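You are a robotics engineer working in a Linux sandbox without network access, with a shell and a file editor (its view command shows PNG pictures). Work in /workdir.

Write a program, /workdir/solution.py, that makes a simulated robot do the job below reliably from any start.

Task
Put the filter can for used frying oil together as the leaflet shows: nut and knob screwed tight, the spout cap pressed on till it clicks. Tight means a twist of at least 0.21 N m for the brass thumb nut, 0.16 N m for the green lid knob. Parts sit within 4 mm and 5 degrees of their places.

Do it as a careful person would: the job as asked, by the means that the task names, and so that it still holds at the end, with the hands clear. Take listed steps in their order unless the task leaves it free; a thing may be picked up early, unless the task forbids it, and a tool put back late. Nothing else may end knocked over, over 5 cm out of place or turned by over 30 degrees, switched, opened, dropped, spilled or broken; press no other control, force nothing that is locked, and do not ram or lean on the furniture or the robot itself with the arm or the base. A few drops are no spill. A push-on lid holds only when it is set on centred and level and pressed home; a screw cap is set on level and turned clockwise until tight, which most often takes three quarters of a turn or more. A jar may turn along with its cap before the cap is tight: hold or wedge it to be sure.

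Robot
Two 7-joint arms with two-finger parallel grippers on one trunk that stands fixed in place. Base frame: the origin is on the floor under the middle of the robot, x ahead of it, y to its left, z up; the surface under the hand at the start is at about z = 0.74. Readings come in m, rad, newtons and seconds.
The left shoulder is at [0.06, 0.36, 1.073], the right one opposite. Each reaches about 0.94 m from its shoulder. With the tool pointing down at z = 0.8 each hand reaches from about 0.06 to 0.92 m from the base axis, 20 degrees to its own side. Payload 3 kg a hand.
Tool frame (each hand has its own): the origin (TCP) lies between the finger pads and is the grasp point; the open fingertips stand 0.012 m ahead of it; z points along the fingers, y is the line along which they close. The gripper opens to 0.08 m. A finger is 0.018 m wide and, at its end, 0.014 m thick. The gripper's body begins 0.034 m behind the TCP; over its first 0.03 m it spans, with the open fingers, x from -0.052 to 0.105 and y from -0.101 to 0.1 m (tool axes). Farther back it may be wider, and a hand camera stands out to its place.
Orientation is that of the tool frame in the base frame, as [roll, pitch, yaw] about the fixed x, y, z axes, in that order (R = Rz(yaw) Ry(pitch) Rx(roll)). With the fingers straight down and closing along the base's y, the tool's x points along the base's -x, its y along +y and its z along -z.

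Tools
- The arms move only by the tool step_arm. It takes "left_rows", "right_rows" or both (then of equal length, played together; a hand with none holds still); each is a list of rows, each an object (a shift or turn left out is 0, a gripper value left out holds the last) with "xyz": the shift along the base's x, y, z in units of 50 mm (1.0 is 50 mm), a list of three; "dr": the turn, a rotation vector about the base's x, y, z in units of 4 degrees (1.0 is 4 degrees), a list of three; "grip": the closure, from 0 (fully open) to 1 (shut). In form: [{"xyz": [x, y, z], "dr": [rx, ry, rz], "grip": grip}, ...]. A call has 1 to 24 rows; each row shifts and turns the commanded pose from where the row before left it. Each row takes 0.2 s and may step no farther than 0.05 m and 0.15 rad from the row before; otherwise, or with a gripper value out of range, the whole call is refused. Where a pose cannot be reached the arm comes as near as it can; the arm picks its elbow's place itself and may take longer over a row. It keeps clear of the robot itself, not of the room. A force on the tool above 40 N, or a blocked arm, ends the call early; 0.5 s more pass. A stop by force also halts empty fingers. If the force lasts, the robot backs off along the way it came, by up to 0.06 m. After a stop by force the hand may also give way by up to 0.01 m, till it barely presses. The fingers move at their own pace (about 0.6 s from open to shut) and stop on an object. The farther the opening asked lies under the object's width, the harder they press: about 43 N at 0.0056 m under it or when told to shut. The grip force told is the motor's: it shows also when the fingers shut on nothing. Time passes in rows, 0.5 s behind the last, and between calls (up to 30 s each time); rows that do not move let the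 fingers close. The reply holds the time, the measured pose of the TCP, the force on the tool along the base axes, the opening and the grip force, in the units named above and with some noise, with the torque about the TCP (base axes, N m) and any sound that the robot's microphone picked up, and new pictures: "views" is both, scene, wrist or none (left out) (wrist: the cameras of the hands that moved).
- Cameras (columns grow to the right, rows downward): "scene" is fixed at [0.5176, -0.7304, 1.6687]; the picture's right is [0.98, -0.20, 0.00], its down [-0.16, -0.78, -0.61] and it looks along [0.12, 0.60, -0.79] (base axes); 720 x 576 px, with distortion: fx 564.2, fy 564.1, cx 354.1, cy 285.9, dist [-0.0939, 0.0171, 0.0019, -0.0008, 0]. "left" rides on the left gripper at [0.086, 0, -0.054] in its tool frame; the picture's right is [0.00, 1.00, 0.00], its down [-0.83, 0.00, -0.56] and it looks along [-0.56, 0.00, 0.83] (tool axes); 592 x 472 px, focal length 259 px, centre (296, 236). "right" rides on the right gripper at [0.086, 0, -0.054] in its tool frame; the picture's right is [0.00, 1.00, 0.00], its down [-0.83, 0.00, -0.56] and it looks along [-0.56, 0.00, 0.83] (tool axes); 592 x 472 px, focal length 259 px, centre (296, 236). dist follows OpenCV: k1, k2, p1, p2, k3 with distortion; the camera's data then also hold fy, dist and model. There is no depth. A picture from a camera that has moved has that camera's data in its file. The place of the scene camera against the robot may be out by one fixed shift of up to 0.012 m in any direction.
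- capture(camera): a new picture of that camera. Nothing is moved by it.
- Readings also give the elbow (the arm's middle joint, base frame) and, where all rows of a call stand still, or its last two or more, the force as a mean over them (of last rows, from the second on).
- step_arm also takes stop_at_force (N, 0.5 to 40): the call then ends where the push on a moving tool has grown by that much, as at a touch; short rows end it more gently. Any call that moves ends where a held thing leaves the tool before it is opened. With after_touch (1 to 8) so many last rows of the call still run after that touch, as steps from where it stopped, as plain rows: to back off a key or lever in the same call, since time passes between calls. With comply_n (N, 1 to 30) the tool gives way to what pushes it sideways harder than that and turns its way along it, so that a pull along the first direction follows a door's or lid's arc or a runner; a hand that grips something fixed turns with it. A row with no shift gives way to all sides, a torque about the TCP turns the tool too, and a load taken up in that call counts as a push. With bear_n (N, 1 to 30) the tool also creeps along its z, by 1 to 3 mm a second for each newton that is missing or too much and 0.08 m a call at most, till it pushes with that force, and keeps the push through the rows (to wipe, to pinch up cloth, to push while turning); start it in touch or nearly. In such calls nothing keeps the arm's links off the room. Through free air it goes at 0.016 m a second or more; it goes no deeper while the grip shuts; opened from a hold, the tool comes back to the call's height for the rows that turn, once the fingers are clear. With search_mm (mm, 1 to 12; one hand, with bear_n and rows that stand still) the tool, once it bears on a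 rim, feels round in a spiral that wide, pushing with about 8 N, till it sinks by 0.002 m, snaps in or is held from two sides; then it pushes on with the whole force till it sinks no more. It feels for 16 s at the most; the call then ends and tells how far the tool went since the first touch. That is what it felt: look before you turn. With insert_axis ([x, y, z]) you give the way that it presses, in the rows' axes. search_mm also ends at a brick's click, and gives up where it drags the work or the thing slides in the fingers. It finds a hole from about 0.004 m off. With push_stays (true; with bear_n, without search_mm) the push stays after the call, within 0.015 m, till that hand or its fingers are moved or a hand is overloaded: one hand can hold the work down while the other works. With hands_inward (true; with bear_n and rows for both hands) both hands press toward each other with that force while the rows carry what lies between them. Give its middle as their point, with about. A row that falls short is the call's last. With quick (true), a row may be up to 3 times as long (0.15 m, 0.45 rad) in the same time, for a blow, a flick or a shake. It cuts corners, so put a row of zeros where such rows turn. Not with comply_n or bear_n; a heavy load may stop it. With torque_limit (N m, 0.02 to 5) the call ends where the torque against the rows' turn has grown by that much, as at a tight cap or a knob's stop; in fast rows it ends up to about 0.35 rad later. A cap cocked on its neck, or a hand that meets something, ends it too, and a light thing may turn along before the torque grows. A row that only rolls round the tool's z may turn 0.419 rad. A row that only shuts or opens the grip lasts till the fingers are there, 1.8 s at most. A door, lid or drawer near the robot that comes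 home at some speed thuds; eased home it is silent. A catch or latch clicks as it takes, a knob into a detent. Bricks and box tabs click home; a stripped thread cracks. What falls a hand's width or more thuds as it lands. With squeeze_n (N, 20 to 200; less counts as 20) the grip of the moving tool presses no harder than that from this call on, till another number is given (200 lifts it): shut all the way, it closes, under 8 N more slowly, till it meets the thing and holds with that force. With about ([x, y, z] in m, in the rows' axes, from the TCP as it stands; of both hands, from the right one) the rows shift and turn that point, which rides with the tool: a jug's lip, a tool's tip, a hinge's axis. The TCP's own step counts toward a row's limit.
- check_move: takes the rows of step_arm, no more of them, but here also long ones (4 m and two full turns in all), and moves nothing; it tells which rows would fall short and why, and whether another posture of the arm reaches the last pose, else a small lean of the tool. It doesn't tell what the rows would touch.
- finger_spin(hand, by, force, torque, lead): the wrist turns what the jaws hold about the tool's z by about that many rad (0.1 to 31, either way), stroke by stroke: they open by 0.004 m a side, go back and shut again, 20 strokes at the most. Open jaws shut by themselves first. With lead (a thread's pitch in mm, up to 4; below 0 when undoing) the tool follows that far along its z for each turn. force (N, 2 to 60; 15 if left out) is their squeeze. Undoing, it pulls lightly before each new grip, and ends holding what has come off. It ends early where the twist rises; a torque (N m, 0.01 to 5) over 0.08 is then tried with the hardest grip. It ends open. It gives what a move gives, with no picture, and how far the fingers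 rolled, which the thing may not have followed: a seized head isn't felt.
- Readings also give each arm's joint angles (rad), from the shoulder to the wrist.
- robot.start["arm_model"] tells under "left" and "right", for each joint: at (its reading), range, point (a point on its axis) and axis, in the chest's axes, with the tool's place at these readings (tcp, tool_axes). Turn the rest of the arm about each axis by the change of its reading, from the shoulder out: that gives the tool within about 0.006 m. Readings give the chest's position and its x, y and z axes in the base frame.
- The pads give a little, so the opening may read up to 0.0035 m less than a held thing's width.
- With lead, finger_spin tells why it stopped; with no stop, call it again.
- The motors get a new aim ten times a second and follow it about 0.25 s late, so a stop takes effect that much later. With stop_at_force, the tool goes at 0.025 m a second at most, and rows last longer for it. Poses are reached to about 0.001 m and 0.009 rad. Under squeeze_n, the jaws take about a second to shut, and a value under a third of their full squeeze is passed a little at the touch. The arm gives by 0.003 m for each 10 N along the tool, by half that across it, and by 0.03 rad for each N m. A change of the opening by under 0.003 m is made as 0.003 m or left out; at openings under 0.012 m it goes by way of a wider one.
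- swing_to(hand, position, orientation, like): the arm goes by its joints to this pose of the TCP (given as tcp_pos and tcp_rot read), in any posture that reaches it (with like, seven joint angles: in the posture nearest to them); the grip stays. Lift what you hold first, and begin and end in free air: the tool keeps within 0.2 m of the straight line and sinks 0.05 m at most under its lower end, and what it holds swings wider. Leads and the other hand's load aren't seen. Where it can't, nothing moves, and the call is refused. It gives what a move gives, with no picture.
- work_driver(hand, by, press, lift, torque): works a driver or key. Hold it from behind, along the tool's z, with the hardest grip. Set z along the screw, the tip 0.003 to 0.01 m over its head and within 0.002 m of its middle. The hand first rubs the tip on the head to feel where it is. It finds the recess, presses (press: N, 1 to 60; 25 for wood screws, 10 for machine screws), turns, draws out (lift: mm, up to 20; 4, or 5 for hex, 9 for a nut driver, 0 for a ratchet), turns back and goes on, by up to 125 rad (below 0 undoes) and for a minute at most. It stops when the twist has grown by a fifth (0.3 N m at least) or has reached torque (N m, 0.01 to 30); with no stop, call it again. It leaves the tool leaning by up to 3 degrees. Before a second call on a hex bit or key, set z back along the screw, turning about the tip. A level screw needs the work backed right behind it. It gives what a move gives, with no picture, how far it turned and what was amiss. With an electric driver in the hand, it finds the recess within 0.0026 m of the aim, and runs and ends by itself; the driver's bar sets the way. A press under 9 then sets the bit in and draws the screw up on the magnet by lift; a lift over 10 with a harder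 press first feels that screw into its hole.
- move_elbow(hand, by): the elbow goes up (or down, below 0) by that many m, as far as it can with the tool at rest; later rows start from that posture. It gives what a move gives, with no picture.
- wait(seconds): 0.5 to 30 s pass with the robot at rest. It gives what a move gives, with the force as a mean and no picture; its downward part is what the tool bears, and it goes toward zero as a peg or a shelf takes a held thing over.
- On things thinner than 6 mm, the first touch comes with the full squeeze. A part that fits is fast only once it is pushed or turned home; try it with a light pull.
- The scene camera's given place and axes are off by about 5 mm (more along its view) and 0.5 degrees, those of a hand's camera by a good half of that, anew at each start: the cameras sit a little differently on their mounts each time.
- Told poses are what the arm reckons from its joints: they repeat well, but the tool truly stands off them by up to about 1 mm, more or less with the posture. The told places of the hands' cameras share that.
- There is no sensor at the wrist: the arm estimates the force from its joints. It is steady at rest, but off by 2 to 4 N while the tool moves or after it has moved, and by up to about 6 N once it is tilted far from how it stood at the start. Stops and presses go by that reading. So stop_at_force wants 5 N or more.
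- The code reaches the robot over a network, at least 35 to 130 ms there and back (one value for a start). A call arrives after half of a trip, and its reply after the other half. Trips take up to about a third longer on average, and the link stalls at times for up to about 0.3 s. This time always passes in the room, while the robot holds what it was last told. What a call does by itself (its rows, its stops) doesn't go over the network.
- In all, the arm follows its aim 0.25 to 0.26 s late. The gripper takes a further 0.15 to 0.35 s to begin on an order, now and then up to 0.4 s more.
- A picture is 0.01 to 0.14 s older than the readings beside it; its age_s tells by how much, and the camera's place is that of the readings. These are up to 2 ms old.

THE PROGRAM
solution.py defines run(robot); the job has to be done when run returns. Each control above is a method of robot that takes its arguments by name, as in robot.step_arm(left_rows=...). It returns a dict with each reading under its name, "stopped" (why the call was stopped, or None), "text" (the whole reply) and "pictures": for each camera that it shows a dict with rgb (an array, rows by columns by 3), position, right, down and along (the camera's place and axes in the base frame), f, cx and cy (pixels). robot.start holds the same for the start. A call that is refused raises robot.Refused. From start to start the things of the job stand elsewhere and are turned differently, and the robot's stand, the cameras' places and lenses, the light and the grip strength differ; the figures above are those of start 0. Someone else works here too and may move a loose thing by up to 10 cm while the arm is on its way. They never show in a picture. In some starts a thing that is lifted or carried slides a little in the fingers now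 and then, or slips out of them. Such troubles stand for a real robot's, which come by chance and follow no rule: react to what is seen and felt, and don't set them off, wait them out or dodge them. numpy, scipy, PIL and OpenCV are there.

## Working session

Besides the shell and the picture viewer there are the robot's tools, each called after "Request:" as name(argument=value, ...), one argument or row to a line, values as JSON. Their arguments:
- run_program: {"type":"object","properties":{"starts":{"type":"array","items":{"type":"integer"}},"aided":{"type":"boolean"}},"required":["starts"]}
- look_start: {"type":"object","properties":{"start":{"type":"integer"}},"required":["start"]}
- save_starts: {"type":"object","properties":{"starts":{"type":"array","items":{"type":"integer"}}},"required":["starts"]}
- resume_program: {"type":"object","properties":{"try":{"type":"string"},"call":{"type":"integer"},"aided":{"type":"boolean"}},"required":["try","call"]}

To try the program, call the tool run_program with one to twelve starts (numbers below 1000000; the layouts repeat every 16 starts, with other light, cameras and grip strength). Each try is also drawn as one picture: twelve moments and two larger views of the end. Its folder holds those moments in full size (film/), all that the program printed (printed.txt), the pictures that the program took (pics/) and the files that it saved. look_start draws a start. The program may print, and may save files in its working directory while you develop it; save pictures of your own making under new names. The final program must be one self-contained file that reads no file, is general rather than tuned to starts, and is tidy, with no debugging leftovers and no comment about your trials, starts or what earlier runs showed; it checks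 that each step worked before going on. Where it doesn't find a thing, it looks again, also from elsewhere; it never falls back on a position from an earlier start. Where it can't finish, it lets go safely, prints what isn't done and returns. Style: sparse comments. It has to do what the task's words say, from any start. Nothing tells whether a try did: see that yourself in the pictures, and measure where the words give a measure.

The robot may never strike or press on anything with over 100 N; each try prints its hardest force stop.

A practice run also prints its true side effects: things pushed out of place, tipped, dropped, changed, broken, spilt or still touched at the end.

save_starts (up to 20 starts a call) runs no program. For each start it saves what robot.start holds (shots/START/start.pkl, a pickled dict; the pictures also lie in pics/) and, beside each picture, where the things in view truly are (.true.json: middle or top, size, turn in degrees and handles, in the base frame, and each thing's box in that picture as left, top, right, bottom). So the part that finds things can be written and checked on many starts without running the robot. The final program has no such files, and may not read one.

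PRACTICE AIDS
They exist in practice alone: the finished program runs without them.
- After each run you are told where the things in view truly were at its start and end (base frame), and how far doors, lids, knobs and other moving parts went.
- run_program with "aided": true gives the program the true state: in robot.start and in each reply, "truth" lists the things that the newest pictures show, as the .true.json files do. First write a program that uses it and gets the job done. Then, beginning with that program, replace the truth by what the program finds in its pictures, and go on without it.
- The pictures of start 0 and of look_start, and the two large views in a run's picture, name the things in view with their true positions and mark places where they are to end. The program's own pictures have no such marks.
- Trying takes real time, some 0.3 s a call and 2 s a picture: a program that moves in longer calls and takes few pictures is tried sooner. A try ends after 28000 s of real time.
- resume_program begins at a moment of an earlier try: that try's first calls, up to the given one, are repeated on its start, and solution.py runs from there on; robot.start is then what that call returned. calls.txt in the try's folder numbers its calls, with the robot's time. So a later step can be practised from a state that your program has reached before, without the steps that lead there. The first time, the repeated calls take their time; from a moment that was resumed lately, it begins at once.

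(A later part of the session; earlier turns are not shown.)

```bash
cd /workdir && cat src/a_base.py src/b_parts.py src/c_camera.py
```

```text
"""Puts the filter can together: bowl, cartridge, nut, sieve, lid, knob, spout cap."""
from collections import namedtuple
from copy import copy
from functools import cached_property
from itertools import chain, islice, product

import cv2
import numpy as np
from scipy.spatial import cKDTree
from scipy.spatial.distance import cdist
from scipy.spatial.transform import Rotation

MM, DEG = 0.001, np.pi / 180
TABLE, BOARD = 0.74, 0.008
UP = np.array([0.0, 0.0, 1.0])
DOWN = np.diag([-1.0, 1.0, -1.0])
SIDE = {"left": 1, "right": -1}
OTHER = {"left": "right", "right": "left"}
norm = np.linalg.norm


class Trouble(Exception):
    """A step did not work out and may be tried again."""


class Lost(Trouble):
    """Something is not where it was last seen; views are the pictures that show it."""

    def __init__(self, text, views=()):
        super().__init__(text)
        self.views = list(views)


def vec(*values):
    return np.array(values, float)


def unit(v):
    return v / (norm(v, axis=-1, keepdims=True) + 1e-12)


def flat(v):
    return v * [1, 1, 0]


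def heading(angle):
    return np.stack([np.cos(angle), np.sin(angle), 0 * angle], -1)


def circle(n):
    return heading(np.arange(n) * 2 * np.pi / n)


def bearing(v):
    return np.arctan2(v[1], v[0])


def wrap(angle):
    return (angle + np.pi) % (2 * np.pi) - np.pi


def rot(rotvec):
    return Rotation.from_rotvec(rotvec).as_matrix()


def rotvec(R):
    return Rotation.from_matrix(R).as_rotvec()


def between(a, b):
    return np.arccos(np.clip(a @ b, -1, 1))


def swing(a, b):
    """The least rotation that takes direction a to direction b."""
    axis = np.cross(a, b)
    if norm(axis) < 1e-9:
        axis = np.cross(a, [0.6, 0.64, 0.48])
    return rot(unit(axis) * between(a, b))


class Pose(namedtuple("Pose", "foot axis")):
    """Where a round part is: the middle of its underside, and its upward axis."""

    def at(self, height):
        return self.foot + height * self.axis

    def tilt(self):
        return between(self.axis, UP)

    def out_of(self, p, R):
        return Pose(p + R @ self.foot, R @ self.axis)

    def into(self, p, R):
        return Pose((self.foot - p) @ R, self.axis @ R)
class Part:
    """A solid of revolution.

    outline: its section as (radius, height) corners in mm, counter-clockwise.
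    rings: the corners that show as edges, each with its brighter side (1 inside, -1 outside, 0 either).
    walls: the corners from which an outer wall rises.
    seat: the height of its underside above the can's, once it is fitted.
    under: the rings that show from below, if they are others.
    """

    def __init__(self, name, outline, rings, walls, seat, under=None):
        self.name, self.rings, self.walls, self.under = name, rings, walls, under or rings
        self.outline, self.seat = np.array(outline) * MM, seat * MM
        self.radius, self.height = self.outline.max(0)
        self.small = self.radius < 0.04
        self.run = np.roll(self.outline, -1, 0) - self.outline

    def middle(self, pose):
        return pose.at(self.height / 2)

    def lowest(self, pose):
        return pose.foot[2] + (self.outline @ vec(-norm(pose.axis[:2]), pose.axis[2])).min()

    @cached_property
    def skin(self):
        rings = [a + run * t for a, run in zip(self.outline, self.run)
                 for t in np.linspace(0, 1, int(norm(run) / 0.009) + 1, endpoint=False)]
        return np.vstack([r * circle(max(12, int(r / MM))) + h * UP for r, h in rings])

    def surface(self, pose):
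        return pose.foot + self.skin @ swing(UP, pose.axis).T

    def contour(self, pose, eye, spacing):
        """Points on the edges seen from eye, with their tangents and brighter sides."""
        frame = swing(UP, pose.axis)
        e = (eye - pose.foot) @ frame
        points, tangents, sides = [], [], []
        for k, side in (self.rings if e[2] > self.height / 2 else self.under).items():
            r, h = self.outline[k]
            n = int(np.clip(2 * np.pi * r / spacing, 10, 110))
            a = np.arange(n) * 2 * np.pi / n
            points.append(r * heading(a) + h * UP)
            tangents.append(heading(a + np.pi / 2) * np.sign(e[2] - h))
            sides.append(np.full(n, side))
        for k in self.walls:
            (r, h), (dr, dh) = self.outline[k], self.run[k]
            cos = (r + (e[2] - h) * dr / dh) / (norm(e[:2]) + 1e-9)
            if abs(cos) < 1:
                t = np.linspace(0.15, 0.85, int(np.clip(dh * np.sqrt(1 - cos ** 2) / spacing, 2, 14)))[:, None]
                for a in bearing(e) + np.arccos(cos) * vec(1, -1):
                    points.append((r + t * dr) * heading(a) + (h + t * dh) * UP)
                    tangents.append(np.tile(unit(dr * heading(a) + dh * UP), (len(t), 1)))
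                    sides.append(np.zeros(len(t)))
        return pose.foot + np.vstack(points) @ frame.T, np.vstack(tangents) @ frame.T, np.concatenate(sides)

    def hides(self, pose, points, eye):
        """Whether the part lies between each of the points and eye."""
        frame = swing(UP, pose.axis)
        o, d = (points - pose.foot) @ frame, unit(eye - points) @ frame
        (r0, h0), (dr, dh) = self.outline.T, self.run.T
        u, v = dh * r0 + dr * (o[:, 2:] - h0), dr * d[:, 2:]
        a = dh ** 2 * (d[:, :2] ** 2).sum(1)[:, None] - v * v
        b = dh ** 2 * (o[:, :2] * d[:, :2]).sum(1)[:, None] - u * v
        c = dh ** 2 * (o[:, :2] ** 2).sum(1)[:, None] - u * u
        disc = np.where(dh == 0, 0, b * b - a * c)
        hidden = np.zeros(len(points), bool)
        for sign in (1, -1):
            t = (sign * np.sqrt(np.abs(disc)) - b) / (a + 1e-30)
            q = o[:, None] + t[..., None] * d[:, None]
            s = ((norm(q[..., :2], axis=2) - r0) * dr + (q[..., 2] - h0) * dh) / (dr ** 2 + dh ** 2)
            met = (disc >= 0) & ((u + v * t) * dh >= 0) & (s > 0) & (s < 1)
            hidden |= (met & (t > 0.8 * MM)).any(1)
        return hidden


CAN = Part("can", [(0, 0), (57, 0), (59.8, 2.5), (60.1, 110), (57.4, 110), (57.4, 3), (0, 3)],
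           {2: 0, 3: 1, 4: -1}, [2], 0)
BOWL = Part("bowl", [(0, 0), (34, 0), (34, 15), (54.5, 15), (55, 30), (66.8, 30), (66.6, 80), (64.2, 80), (64.2, 33),
                     (52, 33), (52, 22), (31, 21), (31, 4), (3.3, 4), (3.3, 44.5), (0, 44.5)],
            {6: 1, 7: -1, 11: 0, 14: 0}, [], 80, {1: 0, 3: 0, 5: 0})
CARTRIDGE = Part("cartridge", [(4.5, 2), (6.1, 0), (28.1, 0), (29, 1), (29, 3.5), (29, 24.5), (29, 27), (28.1, 28),
                               (6.1, 28), (4.5, 26)],
                 {4: 0, 7: 0, 8: 0}, [4], 84, {1: 0, 2: 0, 5: 0})
NUT = Part("nut", [(5.2, 0), (10.7, 0), (10.7, 4.5), (14.7, 4.5), (14.8, 18), (4.1, 18), (4.1, 2)],
           {0: 0, 1: 0, 3: 0, 4: 0, 5: 0}, [3], 112)
SIEVE = Part("sieve", [(0, 0), (55, 0), (62, 24.5), (70, 24.5), (70.2, 27), (59.7, 26.7), (54, 3), (0, 3)],
             {4: 0, 5: 0}, [], 136, {1: 0, 3: 0})
LID = Part("lid", [(54, 1), (55.5, 1), (55.5, 7), (68, 7), (68.2, 11), (12.9, 17), (12.9, 26.6), (3, 26.6), (3, 37),
                   (0, 37), (0, 7), (54, 7)],
           {4: 0, 5: 0, 6: 0}, [5], 156, {0: 0, 3: 0})
KNOB = Part("knob", [(0, 0), (11.3, 0), (11.3, 15), (15.5, 15.5), (15.7, 27), (12, 29), (0, 30)],
            {1: 0, 3: 0, 4: 0}, [1, 3], 182)
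CAP = Part("cap", [(7.5, 0), (11, 0), (11, 17.2), (9, 18), (0, 18), (0, 16), (7.5, 16)],
           {0: 0, 1: 0, 2: 0}, [1], 96)
SPOUT = Part("spout", [(0, 0), (9.5, 0), (9.5, 5), (7.2, 5), (7.2, 17), (5, 17), (5, 7), (0, 7)],
             {2: 0, 3: 0, 4: 0, 5: 0}, [3], 91)
STEPS = [BOWL, CARTRIDGE, NUT, SIEVE, LID, KNOB, CAP]
SPOUT_REACH = 0.1055
LENS = vec(0.086, 0, -0.054)
LENS_AXES = np.array([[0, 1, 0], [-0.82707, 0, -0.5621], [-0.5621, 0, 0.82707]]).T
# The white outline of a finger as its hand's camera sees it: pairs of ends, in mm from the pad's face.
FINGER_EDGES = np.array([
    [(8.47, 9.2, 10.79), (8.18, 14.32, 10.9)], [(8.71, 14.42, 10.32), (9.08, 14.33, -8.55)],
    [(9.3, 15.99, -6.11), (10.52, 25.16, -21.91)], [(10.55, 25.14, -21.93), (10.51, 25.19, -34.0)],
    [(8.92, 9.23, -8.03), (8.88, 9.04, 10.34)], [(-8.99, 7.71, -5.46), (9.59, 7.81, -5.27)],
    [(-9.66, 12.23, -13.06), (-9.11, 7.81, -5.37)]]) * MM
FINGER_BOXES = np.array([
    [(-10, -0.5, -9.5), (10, 15.5, 12)], [(-11, 7, -14), (11, 21.5, -5)],
    [(-11, 11, -21), (11, 25.5, -12)], [(-12, 8, -40), (12, 26.5, -18)], [(-22, -45, -90), (22, 110, -34)]]) * MM
# Ranges of log brightness, hue and chroma.
COLOURS = {
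    "can": ((-0.6, 1.2), (-10, 45), (0.06, 0.45)), "bowl": ((-3, 2), (-180, 180), (0, 0.3)),
    "cartridge": ((-0.4, 1.2), (0, 38), (0.26, 0.8)), "nut": ((-1.5, 1.2), (-8, 18), (0.55, 3)),
    "sieve": ((0.05, 2), (-180, 180), (0, 0.16)), "lid": ((0.3, 2), (-180, 180), (0, 0.3)),
    "knob": ((-1.5, 0.6), (-120, -78), (0.12, 0.8)), "cap": ((-1.2, 1.2), (17, 45), (0.6, 3)),
    "purple board": ((-0.7, 0.7), (145, 175), (0.17, 0.7)), "green board": ((-0.7, 0.7), (-80, -55), (0.15, 0.5)),
    "paper": ((0.2, 2), (-180, 180), (0, 0.25)), "handle": ((-3, -0.25), (-180, 180), (0, 0.3)),
    "table": ((-0.6, 0.4), (-180, 180), (0, 0.09))}


def sample(image, uv):
    grid = uv.reshape(-1, uv.shape[-2], 2).astype(np.float32)
    values = cv2.remap(image, grid[..., 0], grid[..., 1], cv2.INTER_LINEAR, borderMode=cv2.BORDER_REPLICATE)
    return values.reshape(uv.shape[:-1] + image.shape[2:])


def robust_step(J, misfit, prior, offset):
    """One Gauss-Newton step that gives little weight to stray points; prior pulls offset to zero."""
    weight = 1 / (1 + misfit ** 2 / 4) ** 2
    H = (J.T * weight) @ J + prior
    return np.linalg.solve(H, (J.T * weight) @ misfit - prior @ offset)


class Sight:
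    """The geometry of a hand's camera at one pose of that hand."""

    def __init__(self, camera, p, R, opening, load=None):
        self.camera, self.tool, self.opening, self.load = camera, (p, R), opening, load
        self.f, self.centre, self.size = camera.f, camera.centre, camera.size
        self.mount(camera.shift)

    def mount(self, shift):
        p, R = self.tool
        self.eye, self.axes = p + R @ (LENS + shift[:3]), R @ LENS_AXES @ rot(shift[3:])

    def pixel(self, points):
        q = (points - self.eye) @ self.axes
        return q[..., :2] / np.maximum(q[..., 2:], 1e-4) * self.f + self.centre

    def ray(self, uv):
        d = (uv - self.centre) / self.f
        return np.concatenate([d, np.ones_like(d[..., :1])], -1) @ self.axes.T

    def on_level(self, uv, z):
        d = self.ray(uv)
        return self.eye + d * (z - self.eye[2]) / np.minimum(d[..., 2:], -1e-3)

    def inside(self, uv):
        return ((uv > 3) & (uv < self.size - 4)).all(-1)

    def shows(self, points):
        """Whether the points are in the picture and clear of the hand's own fingers and load."""
        p, R = self.tool
        o, eye = (points - p) @ R, (self.eye - p) @ R
        boxes = FINGER_BOXES + [0, self.opening / 2, 0]
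        boxes = np.vstack([boxes, boxes * [1, -1, 1]])
        t = (boxes - o[:, None, None]) / (eye - o + 1e-12)[:, None, None]
        hit = np.maximum(t.min(2).max(2), 0) < t.max(2).min(2)
        covered = hit.any(1) | (self.load.part.hides(self.load.hold, o, eye) if self.load else False)
        return self.inside(self.pixel(points)) & ~covered


class View(Sight):
    """A picture taken from a sight."""

    def __init__(self, rgb, *sight):
        super().__init__(*sight)
        self.smooth = cv2.GaussianBlur(rgb.astype(np.float32), (0, 0), 0.7)
        self.tones = self.smooth @ np.float32([[0.33, 1.1, 0.35], [0.34, -1.1, 0.35], [0.33, 0, -0.7]])

    @cached_property
    def free(self):
        """The pixels that the hand's own fingers and load leave free."""
        p, R = self.tool
        mask = np.ones(self.smooth.shape[:2], np.uint8)
        solids = [np.array(list(product(*box.T))) * [1, side, 1]
                  for box, side in product(FINGER_BOXES + [0, self.opening / 2, 0], (1, -1))]
        for corners in solids + ([self.load.part.surface(self.load.hold)] if self.load else []):
            corners[:, 2] = np.maximum(corners[:, 2], -0.05)
            cv2.fillConvexPoly(mask, cv2.convexHull(self.pixel(p + corners @ R.T).astype(np.int32)), 0)
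        return cv2.erode(mask, np.ones((5, 5), np.uint8)) > 0

    @cached_property
    def colours(self):
        """Log brightness, hue (degrees from yellow toward red) and chroma, all against the table's grey."""
        r, g, b = cv2.split(np.log((self.smooth + 10) / (self.camera.grey + 10)))
        red, yellow = r - g, (r + g) / 2 - b
        return cv2.merge([(r + g + b) / 3, np.degrees(np.arctan2(red, yellow)), np.hypot(red, yellow)])

    @cached_property
    def lines(self):
        return cv2.Canny(np.uint8(self.smooth), 25, 60, L2gradient=True) * self.free

    @cached_property
    def off_lines(self):
        return cv2.distanceTransform(np.uint8(self.lines == 0), cv2.DIST_L2, 3)

    @cached_property
    def ellipses(self):
        """The ellipses that long smooth lines belong to, as maps from the unit circle to pixels."""
        ring, found = circle(48) + UP, []
        for line, n in product(cv2.findContours(self.lines, cv2.RETR_LIST, cv2.CHAIN_APPROX_NONE)[0], (70, 110, 170, 270)):
            for arc in (line[k:k + n, 0] for k in range(0, len(line) - n, n // 5)):
                centre, size, angle = cv2.fitEllipse(arc)
                if min(size) > 15 and 50 < max(size) < 450:
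                    axes = rot(angle * DEG * UP)[:2, :2] * size / 2
                    if norm(np.linalg.solve(axes, (arc - centre).T), axis=0).std() * min(size) < 1.4:
                        oval = np.c_[axes, centre]
                        found.append((np.exp(-sample(self.off_lines, ring @ oval.T) ** 2 / 2).mean(), oval))
        kept = []
        for share, oval in sorted(found, key=lambda f: -f[0]):
            if share > 0.35 and all(cKDTree(ring @ other.T).query(ring @ oval.T)[0].mean() > 6 for other in kept):
                kept.append(oval)
        return kept

    def circles(self):
        """The circles that the ellipses may be: from the eye to the middle, in radii, and the axis toward the eye."""
        for oval in self.ellipses:
            back = np.linalg.inv(self.axes @ np.vstack([(oval - np.outer(self.centre, UP)) / self.f, UP]))
            (c, b, a), frame = np.linalg.eigh(back.T @ np.diag([1, 1, -1]) @ back)
            line = frame[:, 0] * np.sign(frame[:, 0] @ self.axes[:, 2]) * np.sqrt((b - c) / (a - c))
            for aside in frame[:, 2] * vec(1, -1)[:, None] * np.sqrt((a - b) / (a - c)):
                yield line * np.sqrt(-a / c) - aside * np.sqrt(-c / a), -line - aside

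    def mask(self, name):
        return cv2.inRange(self.colours, *zip(*COLOURS[name])) > 0

    def across(self, points, tangents):
        """The pixels of edge points, the edges' normals there, and pixels along those per metre of shift."""
        uv = self.pixel(points)
        t = unit(self.pixel(points + 1e-4 * tangents) - uv)
        n = np.stack([-t[:, 1], t[:, 0]], 1)
        depth = (points - self.eye) @ self.axes[:, 2:]
        slope = np.c_[n * self.f, -(n * (uv - self.centre)).sum(1)] / depth
        return uv, n, slope @ self.axes.T

    def contrast(self, uv, n, side, reach):
        """How much of an edge there is at half-pixel steps along each normal, from 0 to 1."""
        s = np.arange(-2 * reach - 2, 2 * reach + 3) / 2
        tones = sample(self.tones, uv[:, None] + n[:, None] * s[:, None])
        step = tones[:, :-4] - tones[:, 4:]
        size = norm(step, axis=2) * (step[..., 0] * side[:, None] >= 0)
        return s[2:-2], size ** 2 / (size ** 2 + 1.2 * (tones[:, 2:-2, 0] + 20))

    def edges(self, uv, n, side, reach):
        """The offsets of the likeliest edges along the normals, and their strengths."""
        s, c = self.contrast(uv, n, side, reach + 1)
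        peak = (c[:, 1:-1] >= c[:, :-2]) & (c[:, 1:-1] > c[:, 2:])
        worth = peak * c[:, 1:-1] * np.exp(-0.5 * (s[1:-1] / (0.8 * reach)) ** 2)
        k, i = worth.argmax(1), np.arange(len(uv))
        a, b, d = (np.sqrt(c[i, k + j] / (1 - c[i, k + j])) for j in range(3))
        fine = np.clip(0.5 * (a - d) / (a - 2 * b + d - 1e-9), -0.5, 0.5)
        return s[k + 1] + fine / 2, c[i, k + 1] * peak[i, k]


class Camera:
    """What a hand's camera is found to be like: its place on its mount, and the table's colour in it."""

    def __init__(self, picture):
        self.f, self.centre = picture["f"], vec(picture["cx"], picture["cy"]) - 0.5
        self.size = vec(*picture["rgb"].shape[1::-1])
        self.shift, self.grey = np.zeros(6), np.full(3, 100, np.float32)

    @staticmethod
    def finger_edges(view):
        t = np.linspace(0.15, 0.85, 9)[:, None, None]
        a, b = FINGER_EDGES[:, 0], FINGER_EDGES[:, 1]
        points = (a + t * (b - a)).reshape(-1, 3) + [0, view.opening / 2, 0]
        tangents = np.tile(unit(b - a), (len(t), 1))
        p, R = view.tool
        return p + np.vstack([points, points * [1, -1, 1]]) @ R.T, np.vstack([tangents, tangents * [-1, 1, -1]]) @ R.T

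    def calibrate(self, views):
        """Finds the mount from the fingers in the pictures; returns the share of their edges that fit."""
        grid = np.array(list(product(np.arange(-14, 15, 1.5) * MM, repeat=3)))
        score = 0
        for view in views:
            view.mount(np.zeros(6))
            points, tangents = self.finger_edges(view)
            n = view.across(points, tangents)[1]
            uv = view.pixel(points - (grid @ view.tool[1].T)[:, None])
            grey = cv2.GaussianBlur(view.tones[..., 0], (0, 0), 1.3)
            score += np.clip(sample(grey, uv + 2 * n) - sample(grey, uv - 2 * n), 0, 60).sum(1)
        self.shift = np.r_[grid[score.argmax()], 0, 0, 0]
        prior = np.diag(vec(4 * MM, 4 * MM, 4 * MM, 0.25 * DEG, 0.25 * DEG, 0.25 * DEG) ** -2)
        for reach in (5, 4, 3, 2, 2, 2, 2):
            J, misfit = [], []
            for view in views:
                view.mount(self.shift)
                points, tangents = self.finger_edges(view)
                uv, n, slope = view.across(points, tangents)
                off, strength = view.edges(uv, n, -np.ones(len(uv)), reach)
                use = (strength > 0.5) & view.inside(uv + [0, 20])
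                J.append(np.c_[-slope @ view.tool[1], np.cross(slope, points - view.eye) @ view.axes][use])
                misfit.append(off[use])
            noise = 0.15 * reach
            misfit = np.concatenate(misfit)
            self.shift = self.shift + robust_step(np.vstack(J) / noise, misfit / noise, prior, self.shift)
        floor = np.array([(x, y, TABLE) for x in np.arange(0.4, 0.85, 0.02) for y in np.arange(-0.45, 0.5, 0.02)])
        seen = []
        for view in views:
            view.mount(self.shift)
            seen.append(sample(view.smooth, view.pixel(floor[view.shows(floor)])))
        seen = np.vstack(seen) + 1
        cast = np.median(seen / seen.mean(1, keepdims=True), 0)
        self.grey = np.float32(cast * np.median(seen.mean(1)))
        return (np.abs(misfit) < 0.7).sum() / (len(views) * len(points))
```

```bash
cd /workdir && cat src/d_fit.py src/e_find.py
```

```text
def seen_contour(part, pose, view, others):
    spacing = 3.5 * norm(part.middle(pose) - view.eye) / view.f
    points, tangents, sides = part.contour(pose, view.eye, spacing)
    keep = view.shows(points) & ~part.hides(pose, points, view.eye)
    for other, place in others:
        keep &= ~other.hides(place, points, view.eye)
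    return points[keep], tangents[keep], sides[keep]


def shift_to_fit(part, pose, views, others, span):
    """The pose, shifted along the table by up to span to where its edges fit best."""
    steps = np.linspace(-span, span, 21)
    shifts = np.array([(x, y, 0) for x in steps for y in steps])
    score = -norm(shifts, axis=1) / span
    for view in views:
        points, tangents, sides = seen_contour(part, pose, view, others)
        if len(points):
            uv, n, slope = view.across(points, tangents)
            off = shifts @ slope.T
            s, c = view.contrast(uv, n, sides, int(min(np.abs(off).max(), 80)) + 1)
            c = cv2.GaussianBlur(c, (9, 1), 1.5)
            score += c[np.arange(len(uv)), np.clip(np.rint((off - s[0]) * 2).astype(int), 0, len(s) - 1)].sum(1)
    return Pose(pose.foot + shifts[score.argmax()], pose.axis)


def fit(part, guess, views, others=(), give=(0.01, 0.01, 0.004), lean=(0.1, 0.1, 0.1), axes=np.eye(3),
        reaches=(5, 4, 3, 2, 2, 2)):
    """Fits a part's edges to the pictures; give and lean tell how sure the guess is, along and about axes."""
    prior = np.zeros((6, 6))
    prior[:3, :3], prior[3:, 3:] = (axes * vec(*give) ** -2) @ axes.T, (axes * vec(*lean) ** -2) @ axes.T
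    pose, moved = guess, np.zeros(6)
    for reach in reaches:
        J, misfit = [np.zeros((0, 6))], [np.zeros(0)]
        for view in views:
            points, tangents, sides = seen_contour(part, pose, view, others)
            if len(points):
                uv, n, slope = view.across(points, tangents)
                off, strength = view.edges(uv, n, sides, reach)
                sure = strength / (0.3 * reach)
                J.append(np.c_[slope, np.cross(points - part.middle(pose), slope)] * sure[:, None])
                misfit.append(off * sure)
        across = np.eye(3) - np.outer(pose.axis, pose.axis)
        J = np.vstack(J)
        moved += robust_step(np.c_[J[:, :3], J[:, 3:] @ across], np.concatenate(misfit), prior, moved)
        axis = rot(moved[3:]) @ guess.axis
        pose = Pose(part.middle(guess) + moved[:3] - axis * part.height / 2, axis)
    return pose


def support(part, pose, views, others=()):
    """For each edge point that ought to show, how well the pictures bear it out, from 0 to 1."""
    found = [np.zeros(0)]
    for view in views:
        points, tangents, sides = seen_contour(part, pose, view, others)
        if len(points):
            off, strength = view.edges(*view.across(points, tangents)[:2], sides, 2)
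            found.append(strength * np.exp(-0.5 * (off / 1.1) ** 2))
    return np.concatenate(found)


def quality(part, pose, views, others=()):
    found = support(part, pose, views, others)
    return found.sum() / (len(found) + 5)
LIKE_ENOUGH, SURE = 0.52, 0.72
CELL = 0.0025
GRID = np.stack(np.meshgrid(np.arange(0.35, 1.15, CELL), np.arange(-0.62, 0.62, CELL), [0.0], indexing="ij"), -1)[:, :, 0]


def from_above(view, image, z):
    """The image as it falls on the level z of the grid, and where it does."""
    uv = view.pixel(GRID + z * UP)
    known = (sample(view.free.astype(np.float32), uv) > 0.99) & view.inside(uv)
    return sample(image.astype(np.float32), uv), known.astype(np.float32)


def share_from_above(views, colour, z):
    maps = [from_above(view, view.mask(colour), z) for view in views]
    return sum(m * known for m, known in maps) / (sum(known for _, known in maps) + 0.01)


def colour_spots(part, views, heights):
    """The likeliest middles of a small part, by its colour, at the heights above the table."""
    n = int(2.3 * part.radius / CELL)
    radius = np.hypot(*np.mgrid[-n:n + 1, -n:n + 1]) * CELL / part.radius
    core, around = (np.float32(zone / zone.sum()) for zone in (radius < 1, (radius > 1.7) & (radius < 2.3)))
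    scores = []
    for height in heights:
        maps = [from_above(view, view.mask(part.name), TABLE + height) for view in views]
        coloured, known = sum(m * known for m, known in maps), sum(known for _, known in maps)
        scores.append(cv2.filter2D(coloured, -1, core - around) / (cv2.filter2D(known, -1, core) + 0.3))
    score, spots = np.max(scores, 0), GRID + (TABLE + heights[np.argmax(scores, 0), None]) * UP
    while score.max() > 0.06:
        spot = spots[np.unravel_index(score.argmax(), score.shape)]
        score[norm(flat(spots - spot), axis=2) < 0.03] = 0
        yield spot


def rim_poses(part, views):
    """The poses in which a large part's rim would be one of the pictures' ellipses."""
    for view in views:
        for (middle, axis), (rings, sign) in product(view.circles(), ((part.rings, 1), (part.under, -1))):
            for r, h in part.outline[list(rings)]:
                if r > 0.05:
                    yield Pose(view.eye + r * middle - h * sign * axis, sign * axis)


def rough_match(part, pose, views):
    """How near the part's widest ring comes to lines in all the pictures."""
    r, h = part.outline[part.outline[:, 0].argmax()]
    ring, near = pose.at(h) + r * circle(32) @ swing(UP, pose.axis).T, []
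    for view in views:
        uv = view.pixel(ring)
        near.append(np.exp(-sample(view.off_lines, uv) ** 2 / 8)[view.inside(uv)])
    near = np.concatenate(near)
    return near.sum() / (len(near) + 20)


def colour_match(part, pose, views, others):
    """How well the part's colour fills its outline and, for a small part, keeps within it."""
    both, either, middle = 0, 1, part.middle(pose)
    for view in views:
        if view.shows(middle[None])[0]:
            drawn = np.zeros(view.free.shape, np.uint8)
            hull = cv2.convexHull(np.rint(view.pixel(part.surface(pose)) * 8).astype(np.int32))
            cv2.fillConvexPoly(drawn, hull, 1, shift=3)
            inside, depth = drawn > 0, (middle - view.eye) @ view.axes[:, 2]
            if part.small:
                cv2.polylines(drawn, [hull], True, 1, int(np.clip(part.radius * view.f / depth, 2, 30)), shift=3)
            v, u = np.nonzero(drawn & view.free)
            v, u = v[::len(v) // 400 + 1], u[::len(u) // 400 + 1]
            seen = np.ones(len(u), bool)
            for other, place in others if part.small else ():
                seen &= ~other.hides(place, view.eye + (depth - 0.7 * part.radius) * view.ray(np.c_[u, v]), view.eye)
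            coloured, inside, weight = view.mask(part.name)[v, u], inside[v, u], 1 / depth / (len(u) + 1)
            both += 100 * weight * (coloured & inside & seen).sum()
            either += 100 * weight * ((coloured | inside) & seen).sum()
    return both / either


def resting_poses(part, spot, ground):
    """The usual ways in which a small part rests at the spot, each with a bonus for being likely."""
    under = ground(spot + part.radius * circle(16))
    ways = [(UP, 0.04)] + [(-UP, 0)] * (part is not CARTRIDGE)
    ways += [(unit(way + 0.25 * UP * (part is KNOB)), 0) for way in circle(12)]
    if np.ptp(under) > 0 and part is CARTRIDGE:
        ways.append((unit(UP - 0.16 * unit((under - under.mean()) @ circle(16))), 0.03))
    for axis, bonus in ways:
        yield at_spot(part, axis, spot, under.min() if abs(axis[2]) < 0.5 else under.mean()), bonus


def odd_poses(part, spot, ground):
    """Poses at all sorts of tilts, for a small part that rests on or against something."""
    for tilt, count in ((0, 1), (30, 6), (60, 10), (90, 12), (120, 10), (150, 6), (180, 1))[:4 if part is CARTRIDGE else 7]:
        for way in circle(count):
            axis = np.sin(tilt * DEG) * way + np.cos(tilt * DEG) * UP
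            yield at_spot(part, axis, spot, ground(spot[None])[0]), 0.02 if tilt == 0 else -0.02


def at_spot(part, axis, spot, floor):
    """The part with its middle at the spot; if that is near the floor, with its lowest point on it."""
    pose = Pose(spot - part.height / 2 * axis, axis)
    gap = part.lowest(pose) - floor
    return Pose(pose.foot - gap * UP * (gap < 0.012), axis)


def best_fit(part, guesses, views, others):
    """The score and the pose of the best fit from the most promising guesses."""
    ranked = []
    for guess, bonus in guesses:
        pose = shift_to_fit(part, guess, views, others, 0.012)
        ranked.append((likeness(part, pose, views, others) + bonus, pose, bonus))
    best = (0, None)
    for _, pose, bonus in sorted(ranked, key=lambda r: -r[0])[:5]:
        height = 0.003 if part.lowest(pose) < TABLE + 0.012 else 0.01
        pose = fit(part, pose, views, others, give=(0.01, 0.01, height), lean=(0.15, 0.15, 0.25))
        best = max(best, (likeness(part, pose, views, others) + bonus, pose), key=lambda b: b[0])
    return best


def settle(part, spot, views, ground, others, thorough=True):
    """The score and the pose of a small part, with its middle near the spot, that explain the pictures best."""
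    best = (0, None)
    if spot[2] < TABLE + 0.05:
        best = best_fit(part, resting_poses(part, flat(spot) + TABLE * UP, ground), views, others)
    if thorough and best[0] < SURE:
        best = max(best, best_fit(part, odd_poses(part, spot, ground), views, others), key=lambda b: b[0])
    score, pose = best
    if part is CARTRIDGE and pose and pose.axis[2] < 0:
        pose = Pose(pose.at(part.height), -pose.axis)
    return score, pose and levelled(part, pose, views, ground, others)


def rim_fits(part, views, ground, others, possible, hint):
    """Scores and poses of a large part, fitted from the hint and from the best of its possible rim poses."""
    guesses = sorted(filter(possible, rim_poses(part, views)), key=lambda pose: -rough_match(part, pose, views))
    tried = []
    for guess in [shift_to_fit(part, hint, views, others, 0.015)] + guesses if hint else guesses:
        if all(norm(guess.foot - other.foot) + 0.07 * norm(guess.axis - other.axis) > 0.02 for other in tried):
            tried.append(guess)
            pose = fit(part, guess, views, others, give=(0.015,) * 3, lean=(0.2,) * 3, reaches=(7, 4, 3, 2, 2))
            yield likeness(part, pose, views, others), levelled(part, pose, views, ground, others)
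            if len(tried) == 12:
                return


def levelled(part, pose, views, ground, others):
    """The pose fitted again as standing flat, if that is how the part seems to stand."""
    under = ground(pose.foot + (part.radius - 2 * MM) * circle(24))
    if pose.tilt() > (12 if part.radius < 0.02 else 3) * DEG or np.ptp(under) or abs(pose.foot[2] - under[0]) > 5 * MM:
        return pose
    guess = Pose(flat(part.middle(pose)) + under[0] * UP, UP)
    return fit(part, guess, views, others, give=(0.005, 0.005, 0.05 * MM), lean=(1e-4,) * 3, reaches=(3, 2, 2))


def wrong_end(pose, views):
    """How much speaks against the cap being this way round: its top is even, its open end is shaded inside."""
    disc = np.vstack([r * circle(12) for r in vec(2, 4.5, 7) * MM]) @ swing(UP, pose.axis).T
    votes = []
    for view in views:
        facing = unit(view.eye - CAP.middle(pose)) @ pose.axis
        end = pose.at(CAP.height * (facing > 0)) + disc
        if abs(facing) > 0.35 and view.shows(end).all():
            spread = sample(view.colours[..., 0], view.pixel(end)).std()
            votes.append(np.clip((spread - 0.11) / 0.05, -1, 1) * np.sign(facing))
    return max(0, np.mean(votes)) if votes else 0


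def likeness(part, pose, views, others):
    edges, colour = quality(part, pose, views, others), colour_match(part, pose, views, others)
    if part is CAP:
        edges -= 0.4 * wrong_end(pose, views)
    return (edges + colour) / 2 if part.small else edges * min(1, colour / 0.45)


def find_board(views, colour):
    """The corners of a drying board, or None."""
    mask = np.uint8(share_from_above(views, colour, TABLE + BOARD) > 0.55)
    mask = cv2.morphologyEx(mask, cv2.MORPH_OPEN, np.ones((5, 5), np.uint8))
    outlines = [c for c in cv2.findContours(mask, cv2.RETR_EXTERNAL, cv2.CHAIN_APPROX_SIMPLE)[0]
                if cv2.contourArea(c) * CELL ** 2 > 0.003]
    if outlines:
        return GRID[0, 0, :2] + cv2.boxPoints(cv2.minAreaRect(np.vstack(outlines)))[:, ::-1] * CELL
    return None


def find_leaflet(views):
    """The middle of the leaflet's lower edge, and the level direction in which it leans away."""
    paper = np.float32(share_from_above(views, "paper", TABLE))
    along, found = np.linspace(-0.2, 0.2, 41)[:, None], []
    middles = GRID[140:270, :320:4].reshape(-1, 1, 3)
    for away in heading(np.arange(-10, 11) * DEG):
        line = middles + along * np.cross(UP, away)

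        def cover(depth):
            return sample(paper, ((line + depth * away - GRID[0, 0]) / CELL)[..., 1::-1]).mean(1)

        score = (cover(0.004) + cover(0.02)) / 2 - cover(-0.005) - 1.5 * (middles[:, 0, 0] - 0.8)
        score[cover(0.004) - cover(-0.005) < 0.4] = -np.inf
        found.append((score.max(), middles[score.argmax(), 0] + TABLE * UP, away))
    score, foot, away = max(found, key=lambda f: f[0])
    return (foot, away) if np.isfinite(score) else None


def find_spout(foot, views, others, known):
    """The level direction from the can's axis to its spout, near the known one unless that is zero."""
    ways = circle(180)
    marks = {"can": [(75, 47), (88, 58), (100, 72), (104, 84)],
             "handle": [(-80, 92), (-92, 92), (-104, 85), (-108, 65)]}
    score = 0
    for view, (colour, places) in product(views, marks.items()):
        points = np.vstack([foot + (r * ways + h * UP) * MM for r, h in places])
        seen = view.shows(points)
        for part, pose in others:
            seen &= ~part.hides(pose, points, view.eye)
        hit = sample(view.mask(colour).astype(np.float32), view.pixel(points))
        score += ((hit - 0.4) * seen).reshape(len(places), -1).sum(0)
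    return ways[(sum(np.roll(score, k) for k in range(-2, 3)) + 80 * ways @ known).argmax()]
```

```bash
cd /workdir && cat src/f_arm.py src/g_scene.py
```

```text
# The hand behind its fingers, as boxes in the tool's frame: palm, plug, camera, wrist.
BODY_BOXES = np.array([
    [(-22, -101, -60), (22, 101, -34)], [(-32, -103, -115), (32, 103, -50)], [(-52, -18, -85), (-25, 18, -46)],
    [(25, -10, -95), (75, 10, -60)], [(72, -20, -90), (113, 20, -48)], [(-75, -75, -160), (75, 75, -122)],
    [(-55, -55, -290), (55, 55, -105)]]) * MM
# The forearm as balls: from the wrist toward the elbow, and along the wrist's hinge toward the robot's middle.
FOREARM_BALLS, FOREARM_RADIUS = np.array([(0, 0), (0, 70), (90, 55), (180, 15)]) * MM, 0.068
ROLL_MIDDLE, ROLL_SPAN = -0.785, 2.6

Posture = namedtuple("Posture", "stretch bend roll balls")


def shoulder(name):
    return vec(0.06, 0.36 * SIDE[name], 1.073)


def posture(name, p, R):
    """The arm's stretch, its wrist's bend, its last joint's angle from mid-range and its forearm, with the elbow up."""
    z = R[:, 2]
    neck = p - 0.207 * z - shoulder(name)
    forearm = unit(flat(neck))
    for _ in range(3):
        out = unit(forearm - (forearm @ z) * z)
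        wrist = neck - 0.088 * out
        stretch = norm(wrist)
        dip = np.arccos(min((stretch ** 2 + 0.0476) / (0.7856 * stretch), 1)) + 0.2116 - np.arcsin(wrist[2] / stretch)
        forearm = np.cos(dip) * unit(flat(wrist)) - np.sin(dip) * UP
    roll = SIDE[name] * np.arctan2(-out @ R[:, 1], -out @ R[:, 0])
    balls = shoulder(name) + wrist + FOREARM_BALLS @ [-forearm, SIDE[name] * np.cross(z, out)]
    return Posture(stretch, between(forearm, z) * np.sign(out @ flat(neck)), wrap(roll - ROLL_MIDDLE), balls)


def strain(name, p, R):
    """How awkward a pose is for the arm; infinite where it is out of reach."""
    stretch, bend, roll, _ = posture(name, p, R)
    if not (0.3 < stretch < 0.712 and 0.25 < bend < 2.2 and abs(roll) < ROLL_SPAN):
        return np.inf
    across = -SIDE[name] * (p[1] - 0.1 * R[1, 2])
    return (max(0, (stretch - 0.65) / 0.04, (0.46 - stretch) / 0.08) ** 2 + (max(0, across - 0.1) / 0.06) ** 2
            + (max(0, 0.6 - bend) / 0.3) ** 2 + (roll / ROLL_SPAN) ** 4)


def way(name, start, end, stride):
    """Poses from start to end, turning the way round that the last joint allows."""
    (p0, R0), (p1, R1) = start, end
    lean0, lean1 = (rotvec(swing(-UP, R[:, 2])) for R in (R0, R1))
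    yaw0, yaw1 = bearing(-(rot(-lean0) @ R0)[:, 0]), bearing(-(rot(-lean1) @ R1)[:, 0])
    rolled = SIDE[name] * (posture(name, *end).roll - posture(name, *start).roll)
    turn = rolled + wrap(yaw1 - yaw0 - rolled)
    count = int(max(norm(p1 - p0) / stride, (abs(turn) + norm(lean1 - lean0)) / min(4 * stride, 0.14))) + 1
    return [(p0 + t * (p1 - p0), rot(lean0 + t * (lean1 - lean0)) @ rot((yaw0 + t * turn) * UP) @ DOWN)
            for t in np.linspace(0, 1, count + 1)]


def row(shift=(0, 0, 0), turn=(0, 0, 0)):
    return {"xyz": [float(s) / 0.05 for s in shift], "dr": [float(t) / (4 * DEG) for t in turn]}


def hand_boxes(opening, load=None):
    fingers = FINGER_BOXES[:4] + [0, opening / 2, 0]
    boxes = [fingers, np.sort(fingers * [1, -1, 1], axis=1), BODY_BOXES]
    if load:
        points = load.part.surface(load.hold)
        boxes.append([[points.min(0), points.max(0)]])
    return np.vstack(boxes)


def box_points(boxes, count=2):
    shares = np.array(list(product(np.linspace(0, 1, count), repeat=3)))
    return (boxes[:, :1] + shares * (boxes[:, 1:] - boxes[:, :1])).reshape(-1, 3)


# A held part, its pose in the tool's frame, and the pose that the hand's camera then makes of it.
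Load = namedtuple("Load", "part hold seen")


class Arm:
    """One arm with its gripper and camera."""

    def __init__(self, robot, name, readings):
        self.robot, self.name, self.readings = robot, name, readings
        self.camera = Camera(robot.start["pictures"][name])
        self.load, self.sounds = None, []

    def read(self, key):
        return np.array(self.readings[f"{self.name}_{key}"], float)

    @property
    def p(self):
        return self.read("tcp_pos")

    @property
    def R(self):
        return Rotation.from_euler("xyz", self.read("tcp_rot")).as_matrix()

    @property
    def opening(self):
        return float(self.read("opening"))

    def call(self, control, **arguments):
        try:
            self.readings.update(control(**arguments))
        except self.robot.Refused as refusal:
            raise Trouble(refusal) from refusal
        self.sounds += [line for line in self.readings["text"].splitlines() if line.startswith("heard")]

    def step(self, rows, **options):
        """Plays the rows; returns why they were stopped, if they were."""
        for k in range(0, len(rows), 24):
            self.call(self.robot.step_arm, **{self.name + "_rows": rows[k:k + 24]}, **options)
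            if self.readings["stopped"]:
                break
        stopped = self.readings["stopped"]
        if self.load and self.opening < max(0.5 * MM, grip_for(self.load.part, self.load.hold).width - 6 * MM):
            lost, self.load = self.load.part, None
            raise Lost(f"the {lost.name} slipped out of the fingers")
        return stopped

    def follow(self, poses):
        stopped = self.step([row(p1 - p0, rotvec(R1 @ R0.T)) for (p0, R0), (p1, R1) in zip(poses, poses[1:])])
        if stopped:
            raise Lost(stopped)

    def shift(self, by, stride=0.01):
        self.follow(way(self.name, (self.p, self.R), (self.p + by, self.R), stride))

    def move(self, p, R, within=0.4 * MM, stride=0.02):
        """Goes straight to the pose and takes out what error is left."""
        for _ in range(4):
            if norm(self.p - p) < within and norm(rotvec(R @ self.R.T)) < 12 * within:
                return
            self.follow(way(self.name, (self.p, self.R), (p, R), stride))
        if norm(self.p - p) > within + 2 * MM or norm(rotvec(R @ self.R.T)) > 12 * within + 0.03:
            raise Trouble(f"the {self.name} hand fell short of its aim")

    def feel(self, by, stride=1.5 * MM, force=6):
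        """Shifts the tool until it touches something; returns whether it did."""
        count = int(norm(by) / stride) + 1
        return bool(self.step([row(by / count)] * count, stop_at_force=force))

    def grip(self, opening):
        self.load = None
        self.step([{"grip": float(np.clip(1 - opening / 0.08, 0, 1))}])

    def raise_elbow(self):
        rolled = self.read("joint angles")[6] - ROLL_MIDDLE - posture(self.name, self.p, self.R).roll
        if abs(rolled) > 0.25 or abs(self.read("elbow")[1]) > 0.42:
            self.call(self.robot.move_elbow, hand=self.name, by=0.3)

    def look(self):
        self.step([row()], views="wrist")
        return View(self.readings["pictures"][self.name]["rgb"], self.camera, self.p, self.R, self.opening, self.load)
# The middle lines of the spout and the handle: distance from the can's axis toward the spout, and height.
CAN_TUBES = np.array([(65, 39), (75, 47), (88, 58), (97, 69), (103, 80), (-68, 92), (-80, 92), (-92, 92),
                      (-103, 85), (-106, 72), (-106, 58), (-102, 45), (-88, 32), (-72, 27)]) * MM
LEFT_WALL, FRONT_EDGE = 0.57, 0.36
ALOFT = TABLE + 0.06


class Scene:
    """What is known of the things on the table."""

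    def __init__(self):
        self.poses, self.fitted = {}, [CAN]
        self.boards, self.leaflet, self.spout = [], None, 0 * UP

    def ground(self, points):
        z = np.full(len(points), TABLE)
        for a, b, _, d in self.boards:
            shares = np.linalg.solve(np.c_[b - a, d - a], (points[:, :2] - a).T)
            z[((shares > 0) & (shares < 1)).all(0)] = TABLE + BOARD
        return z

    def others(self, part):
        return [(other, pose) for other, pose in self.poses.items() if other is not part]

    def top(self):
        """The uppermost large part of the can as it stands."""
        return [part for part in self.fitted if not part.small][-1]

    def height(self):
        return TABLE + max(part.seat + part.height for part in self.fitted)

    def seat(self, part):
        """Where a part belongs."""
        middle = flat(self.poses[self.top()].foot)
        return Pose(middle + SPOUT_REACH * self.spout * (part in (CAP, SPOUT)) + (TABLE + part.seat) * UP, UP)

    def put_can(self, middle):
        for part in self.fitted:
            self.poses[part] = Pose(flat(middle) + (TABLE + part.seat) * UP, UP)
        if CAP in self.fitted:
            self.poses[CAP] = self.seat(CAP)

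    def rides(self, part):
        """Whether the part goes where the can goes."""
        return part in self.fitted or part.lowest(self.poses[part]) > ALOFT

    def shift_can(self, by):
        self.poses = {part: Pose(foot + flat(by) * self.rides(part), axis) for part, (foot, axis) in self.poses.items()}

    def in_place(self, part):
        """Whether the part is on the can as it is when let go there."""
        if part not in self.poses:
            return False
        off = self.poses[part].foot - self.seat(part).foot
        high = (GRIPS[part].rest if part in THREADS else 0) + 2.5 * MM
        tilt = (8 if part.small else 4) * DEG
        return norm(off[:2]) < 8 * MM and -2.5 * MM < off[2] < high and self.poses[part].tilt() < tilt

    def may_be_at(self, part, pose):
        """Whether the part could have come to rest at that pose."""
        middle, low = part.middle(pose), part.lowest(pose)
        if part is self.top():
            return pose.tilt() < 12 * DEG and abs(low - TABLE - part.seat) < 0.025
        for other, place in self.others(part):
            nested = other.small != part.small or other in self.fitted and CAN in self.poses and not other.small
            if not nested and norm(middle - other.middle(place)) < (0.015 if part.small else 0.04):
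                return False
        if low > ALOFT and CAN in self.poses and norm(flat(middle - self.poses[CAN].foot)) > 0.13:
            return False
        return (TABLE - 0.025 < low < self.height() + 0.03 and middle[0] > FRONT_EDGE and abs(middle[1]) < 0.62
                and self.beyond_leaflet(middle) < 0.02)

    def locate(self, part, views, hint, thorough=True):
        """The score and the pose that explain the pictures best; unless thorough, a small part is on the table."""
        others = self.others(part)

        def possible(pose):
            return self.may_be_at(part, pose)

        if part.small:
            heights = np.arange(0.012, 0.22, 0.015) if thorough else vec((BOARD + part.height) / 2)
            spots = chain([part.middle(hint)] if hint else [], colour_spots(part, views, heights))
            spots = islice((s for s in spots if possible(Pose(s - part.height / 2 * UP, UP))), 5)
            fits = (settle(part, spot, views, self.ground, others, thorough) for spot in spots)
        else:
            fits = rim_fits(part, views, self.ground, others, possible, hint)
        best = (0, None)
        for score, pose in fits:
            if score > best[0] and possible(pose):
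                best = score, pose
            if best[0] > SURE + 0.06 * (not part.small):
                break
        return best

    def beyond_leaflet(self, points):
        if self.leaflet is None:
            return points[..., 0] - 0.95
        foot, away = self.leaflet
        return (points - foot) @ away

    def cloud(self, without=None):
        """Points on everything that a hand has to keep clear of."""
        return np.vstack([self.can_cloud(without), self.rest_cloud(without)])

    def can_cloud(self, without=None):
        if CAN not in self.poses:
            return np.zeros((0, 3))
        points = [part.surface(pose) for part, pose in self.others(without) if self.rides(part)]
        tubes = self.seat(CAN).foot + CAN_TUBES[:, :1] * self.spout + CAN_TUBES[:, 1:] * UP
        points += [tubes + 0.009 * d for d in np.vstack([np.eye(3), -np.eye(3)])]
        return np.vstack(points + [SPOUT.surface(self.seat(SPOUT))])

    def rest_cloud(self, without=None):
        points = [np.zeros((0, 3))]
        points += [part.surface(pose) for part, pose in self.others(without) if not self.rides(part)]
        for corners in self.boards:
            shares = np.linspace(0, 1, 50)[:, None, None]
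            edge = (corners + shares * (np.roll(corners, 1, 0) - corners)).reshape(-1, 2)
            points.append(np.c_[edge, np.full(len(edge), TABLE + BOARD - 2 * MM)])
        if self.leaflet:
            foot, away = self.leaflet
            rise = 0.5 * away + 0.866 * UP
            points.append([foot - 0.008 * away + s * np.cross(UP, away) + t * rise
                           for s in np.arange(-0.25, 0.251, 0.0125) for t in np.arange(0, 0.33, 0.0125)])
        return np.vstack(points)

    def gap(self, cloud, name, boxes, p, R):
        """The least distance, up to 0.03 m, to anything from the forearm and the boxes at that pose of the tool."""
        balls = posture(name, p, R).balls
        tall = cloud[cloud[:, 2] > balls[:, 2].min() - 0.1]
        arm = min(cdist(tall, balls).min(initial=1), balls[:, 2].min() - TABLE - BOARD) - FOREARM_RADIUS
        local = (cloud - p) @ R
        local = local[((local > boxes[:, 0].min(0) - 0.03) & (local < boxes[:, 1].max(0) + 0.03)).all(1), None]
        outside = np.maximum(np.maximum(boxes[:, 0] - local, local - boxes[:, 1]), 0)
        corners = p + box_points(boxes) @ R.T
        return min(arm, np.sqrt((outside ** 2).sum(2).min(initial=0.03 ** 2)),
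                   (corners[:, 2] - self.ground(corners)).min() + 3 * MM,
                   LEFT_WALL - corners[:, 1].max(), 0.15 - self.beyond_leaflet(corners).max())

    def free_spots(self, part):
        """A few level places, roomy and between the arms, where the part may be put down; each with a cost."""
        cloud = self.cloud(part)
        tall = cloud[:, 2] > TABLE + 0.05
        options, spots = [], []
        for x, y in product(np.arange(FRONT_EDGE + 0.03 + part.radius, 0.72, 0.02), np.arange(-0.4, 0.41, 0.02)):
            distance = norm(cloud[:, :2] - (x, y), axis=1)
            room = distance.min() - part.radius
            if room > 0.012:
                cost = 20 * (0.115 - min(room, 0.05) - 0.5 * min(distance[tall].min(), 0.13)) + 3 * np.hypot(x - 0.5, y)
                options.append((cost, vec(x, y, self.ground(vec(x, y, 0)[None])[0])))
        for cost, spot in sorted(options, key=lambda o: o[0]):
            if len(spots) < 5 and all(norm(spot - other) > 0.07 for _, other in spots):
                spots.append((cost, spot))
        return spots
```

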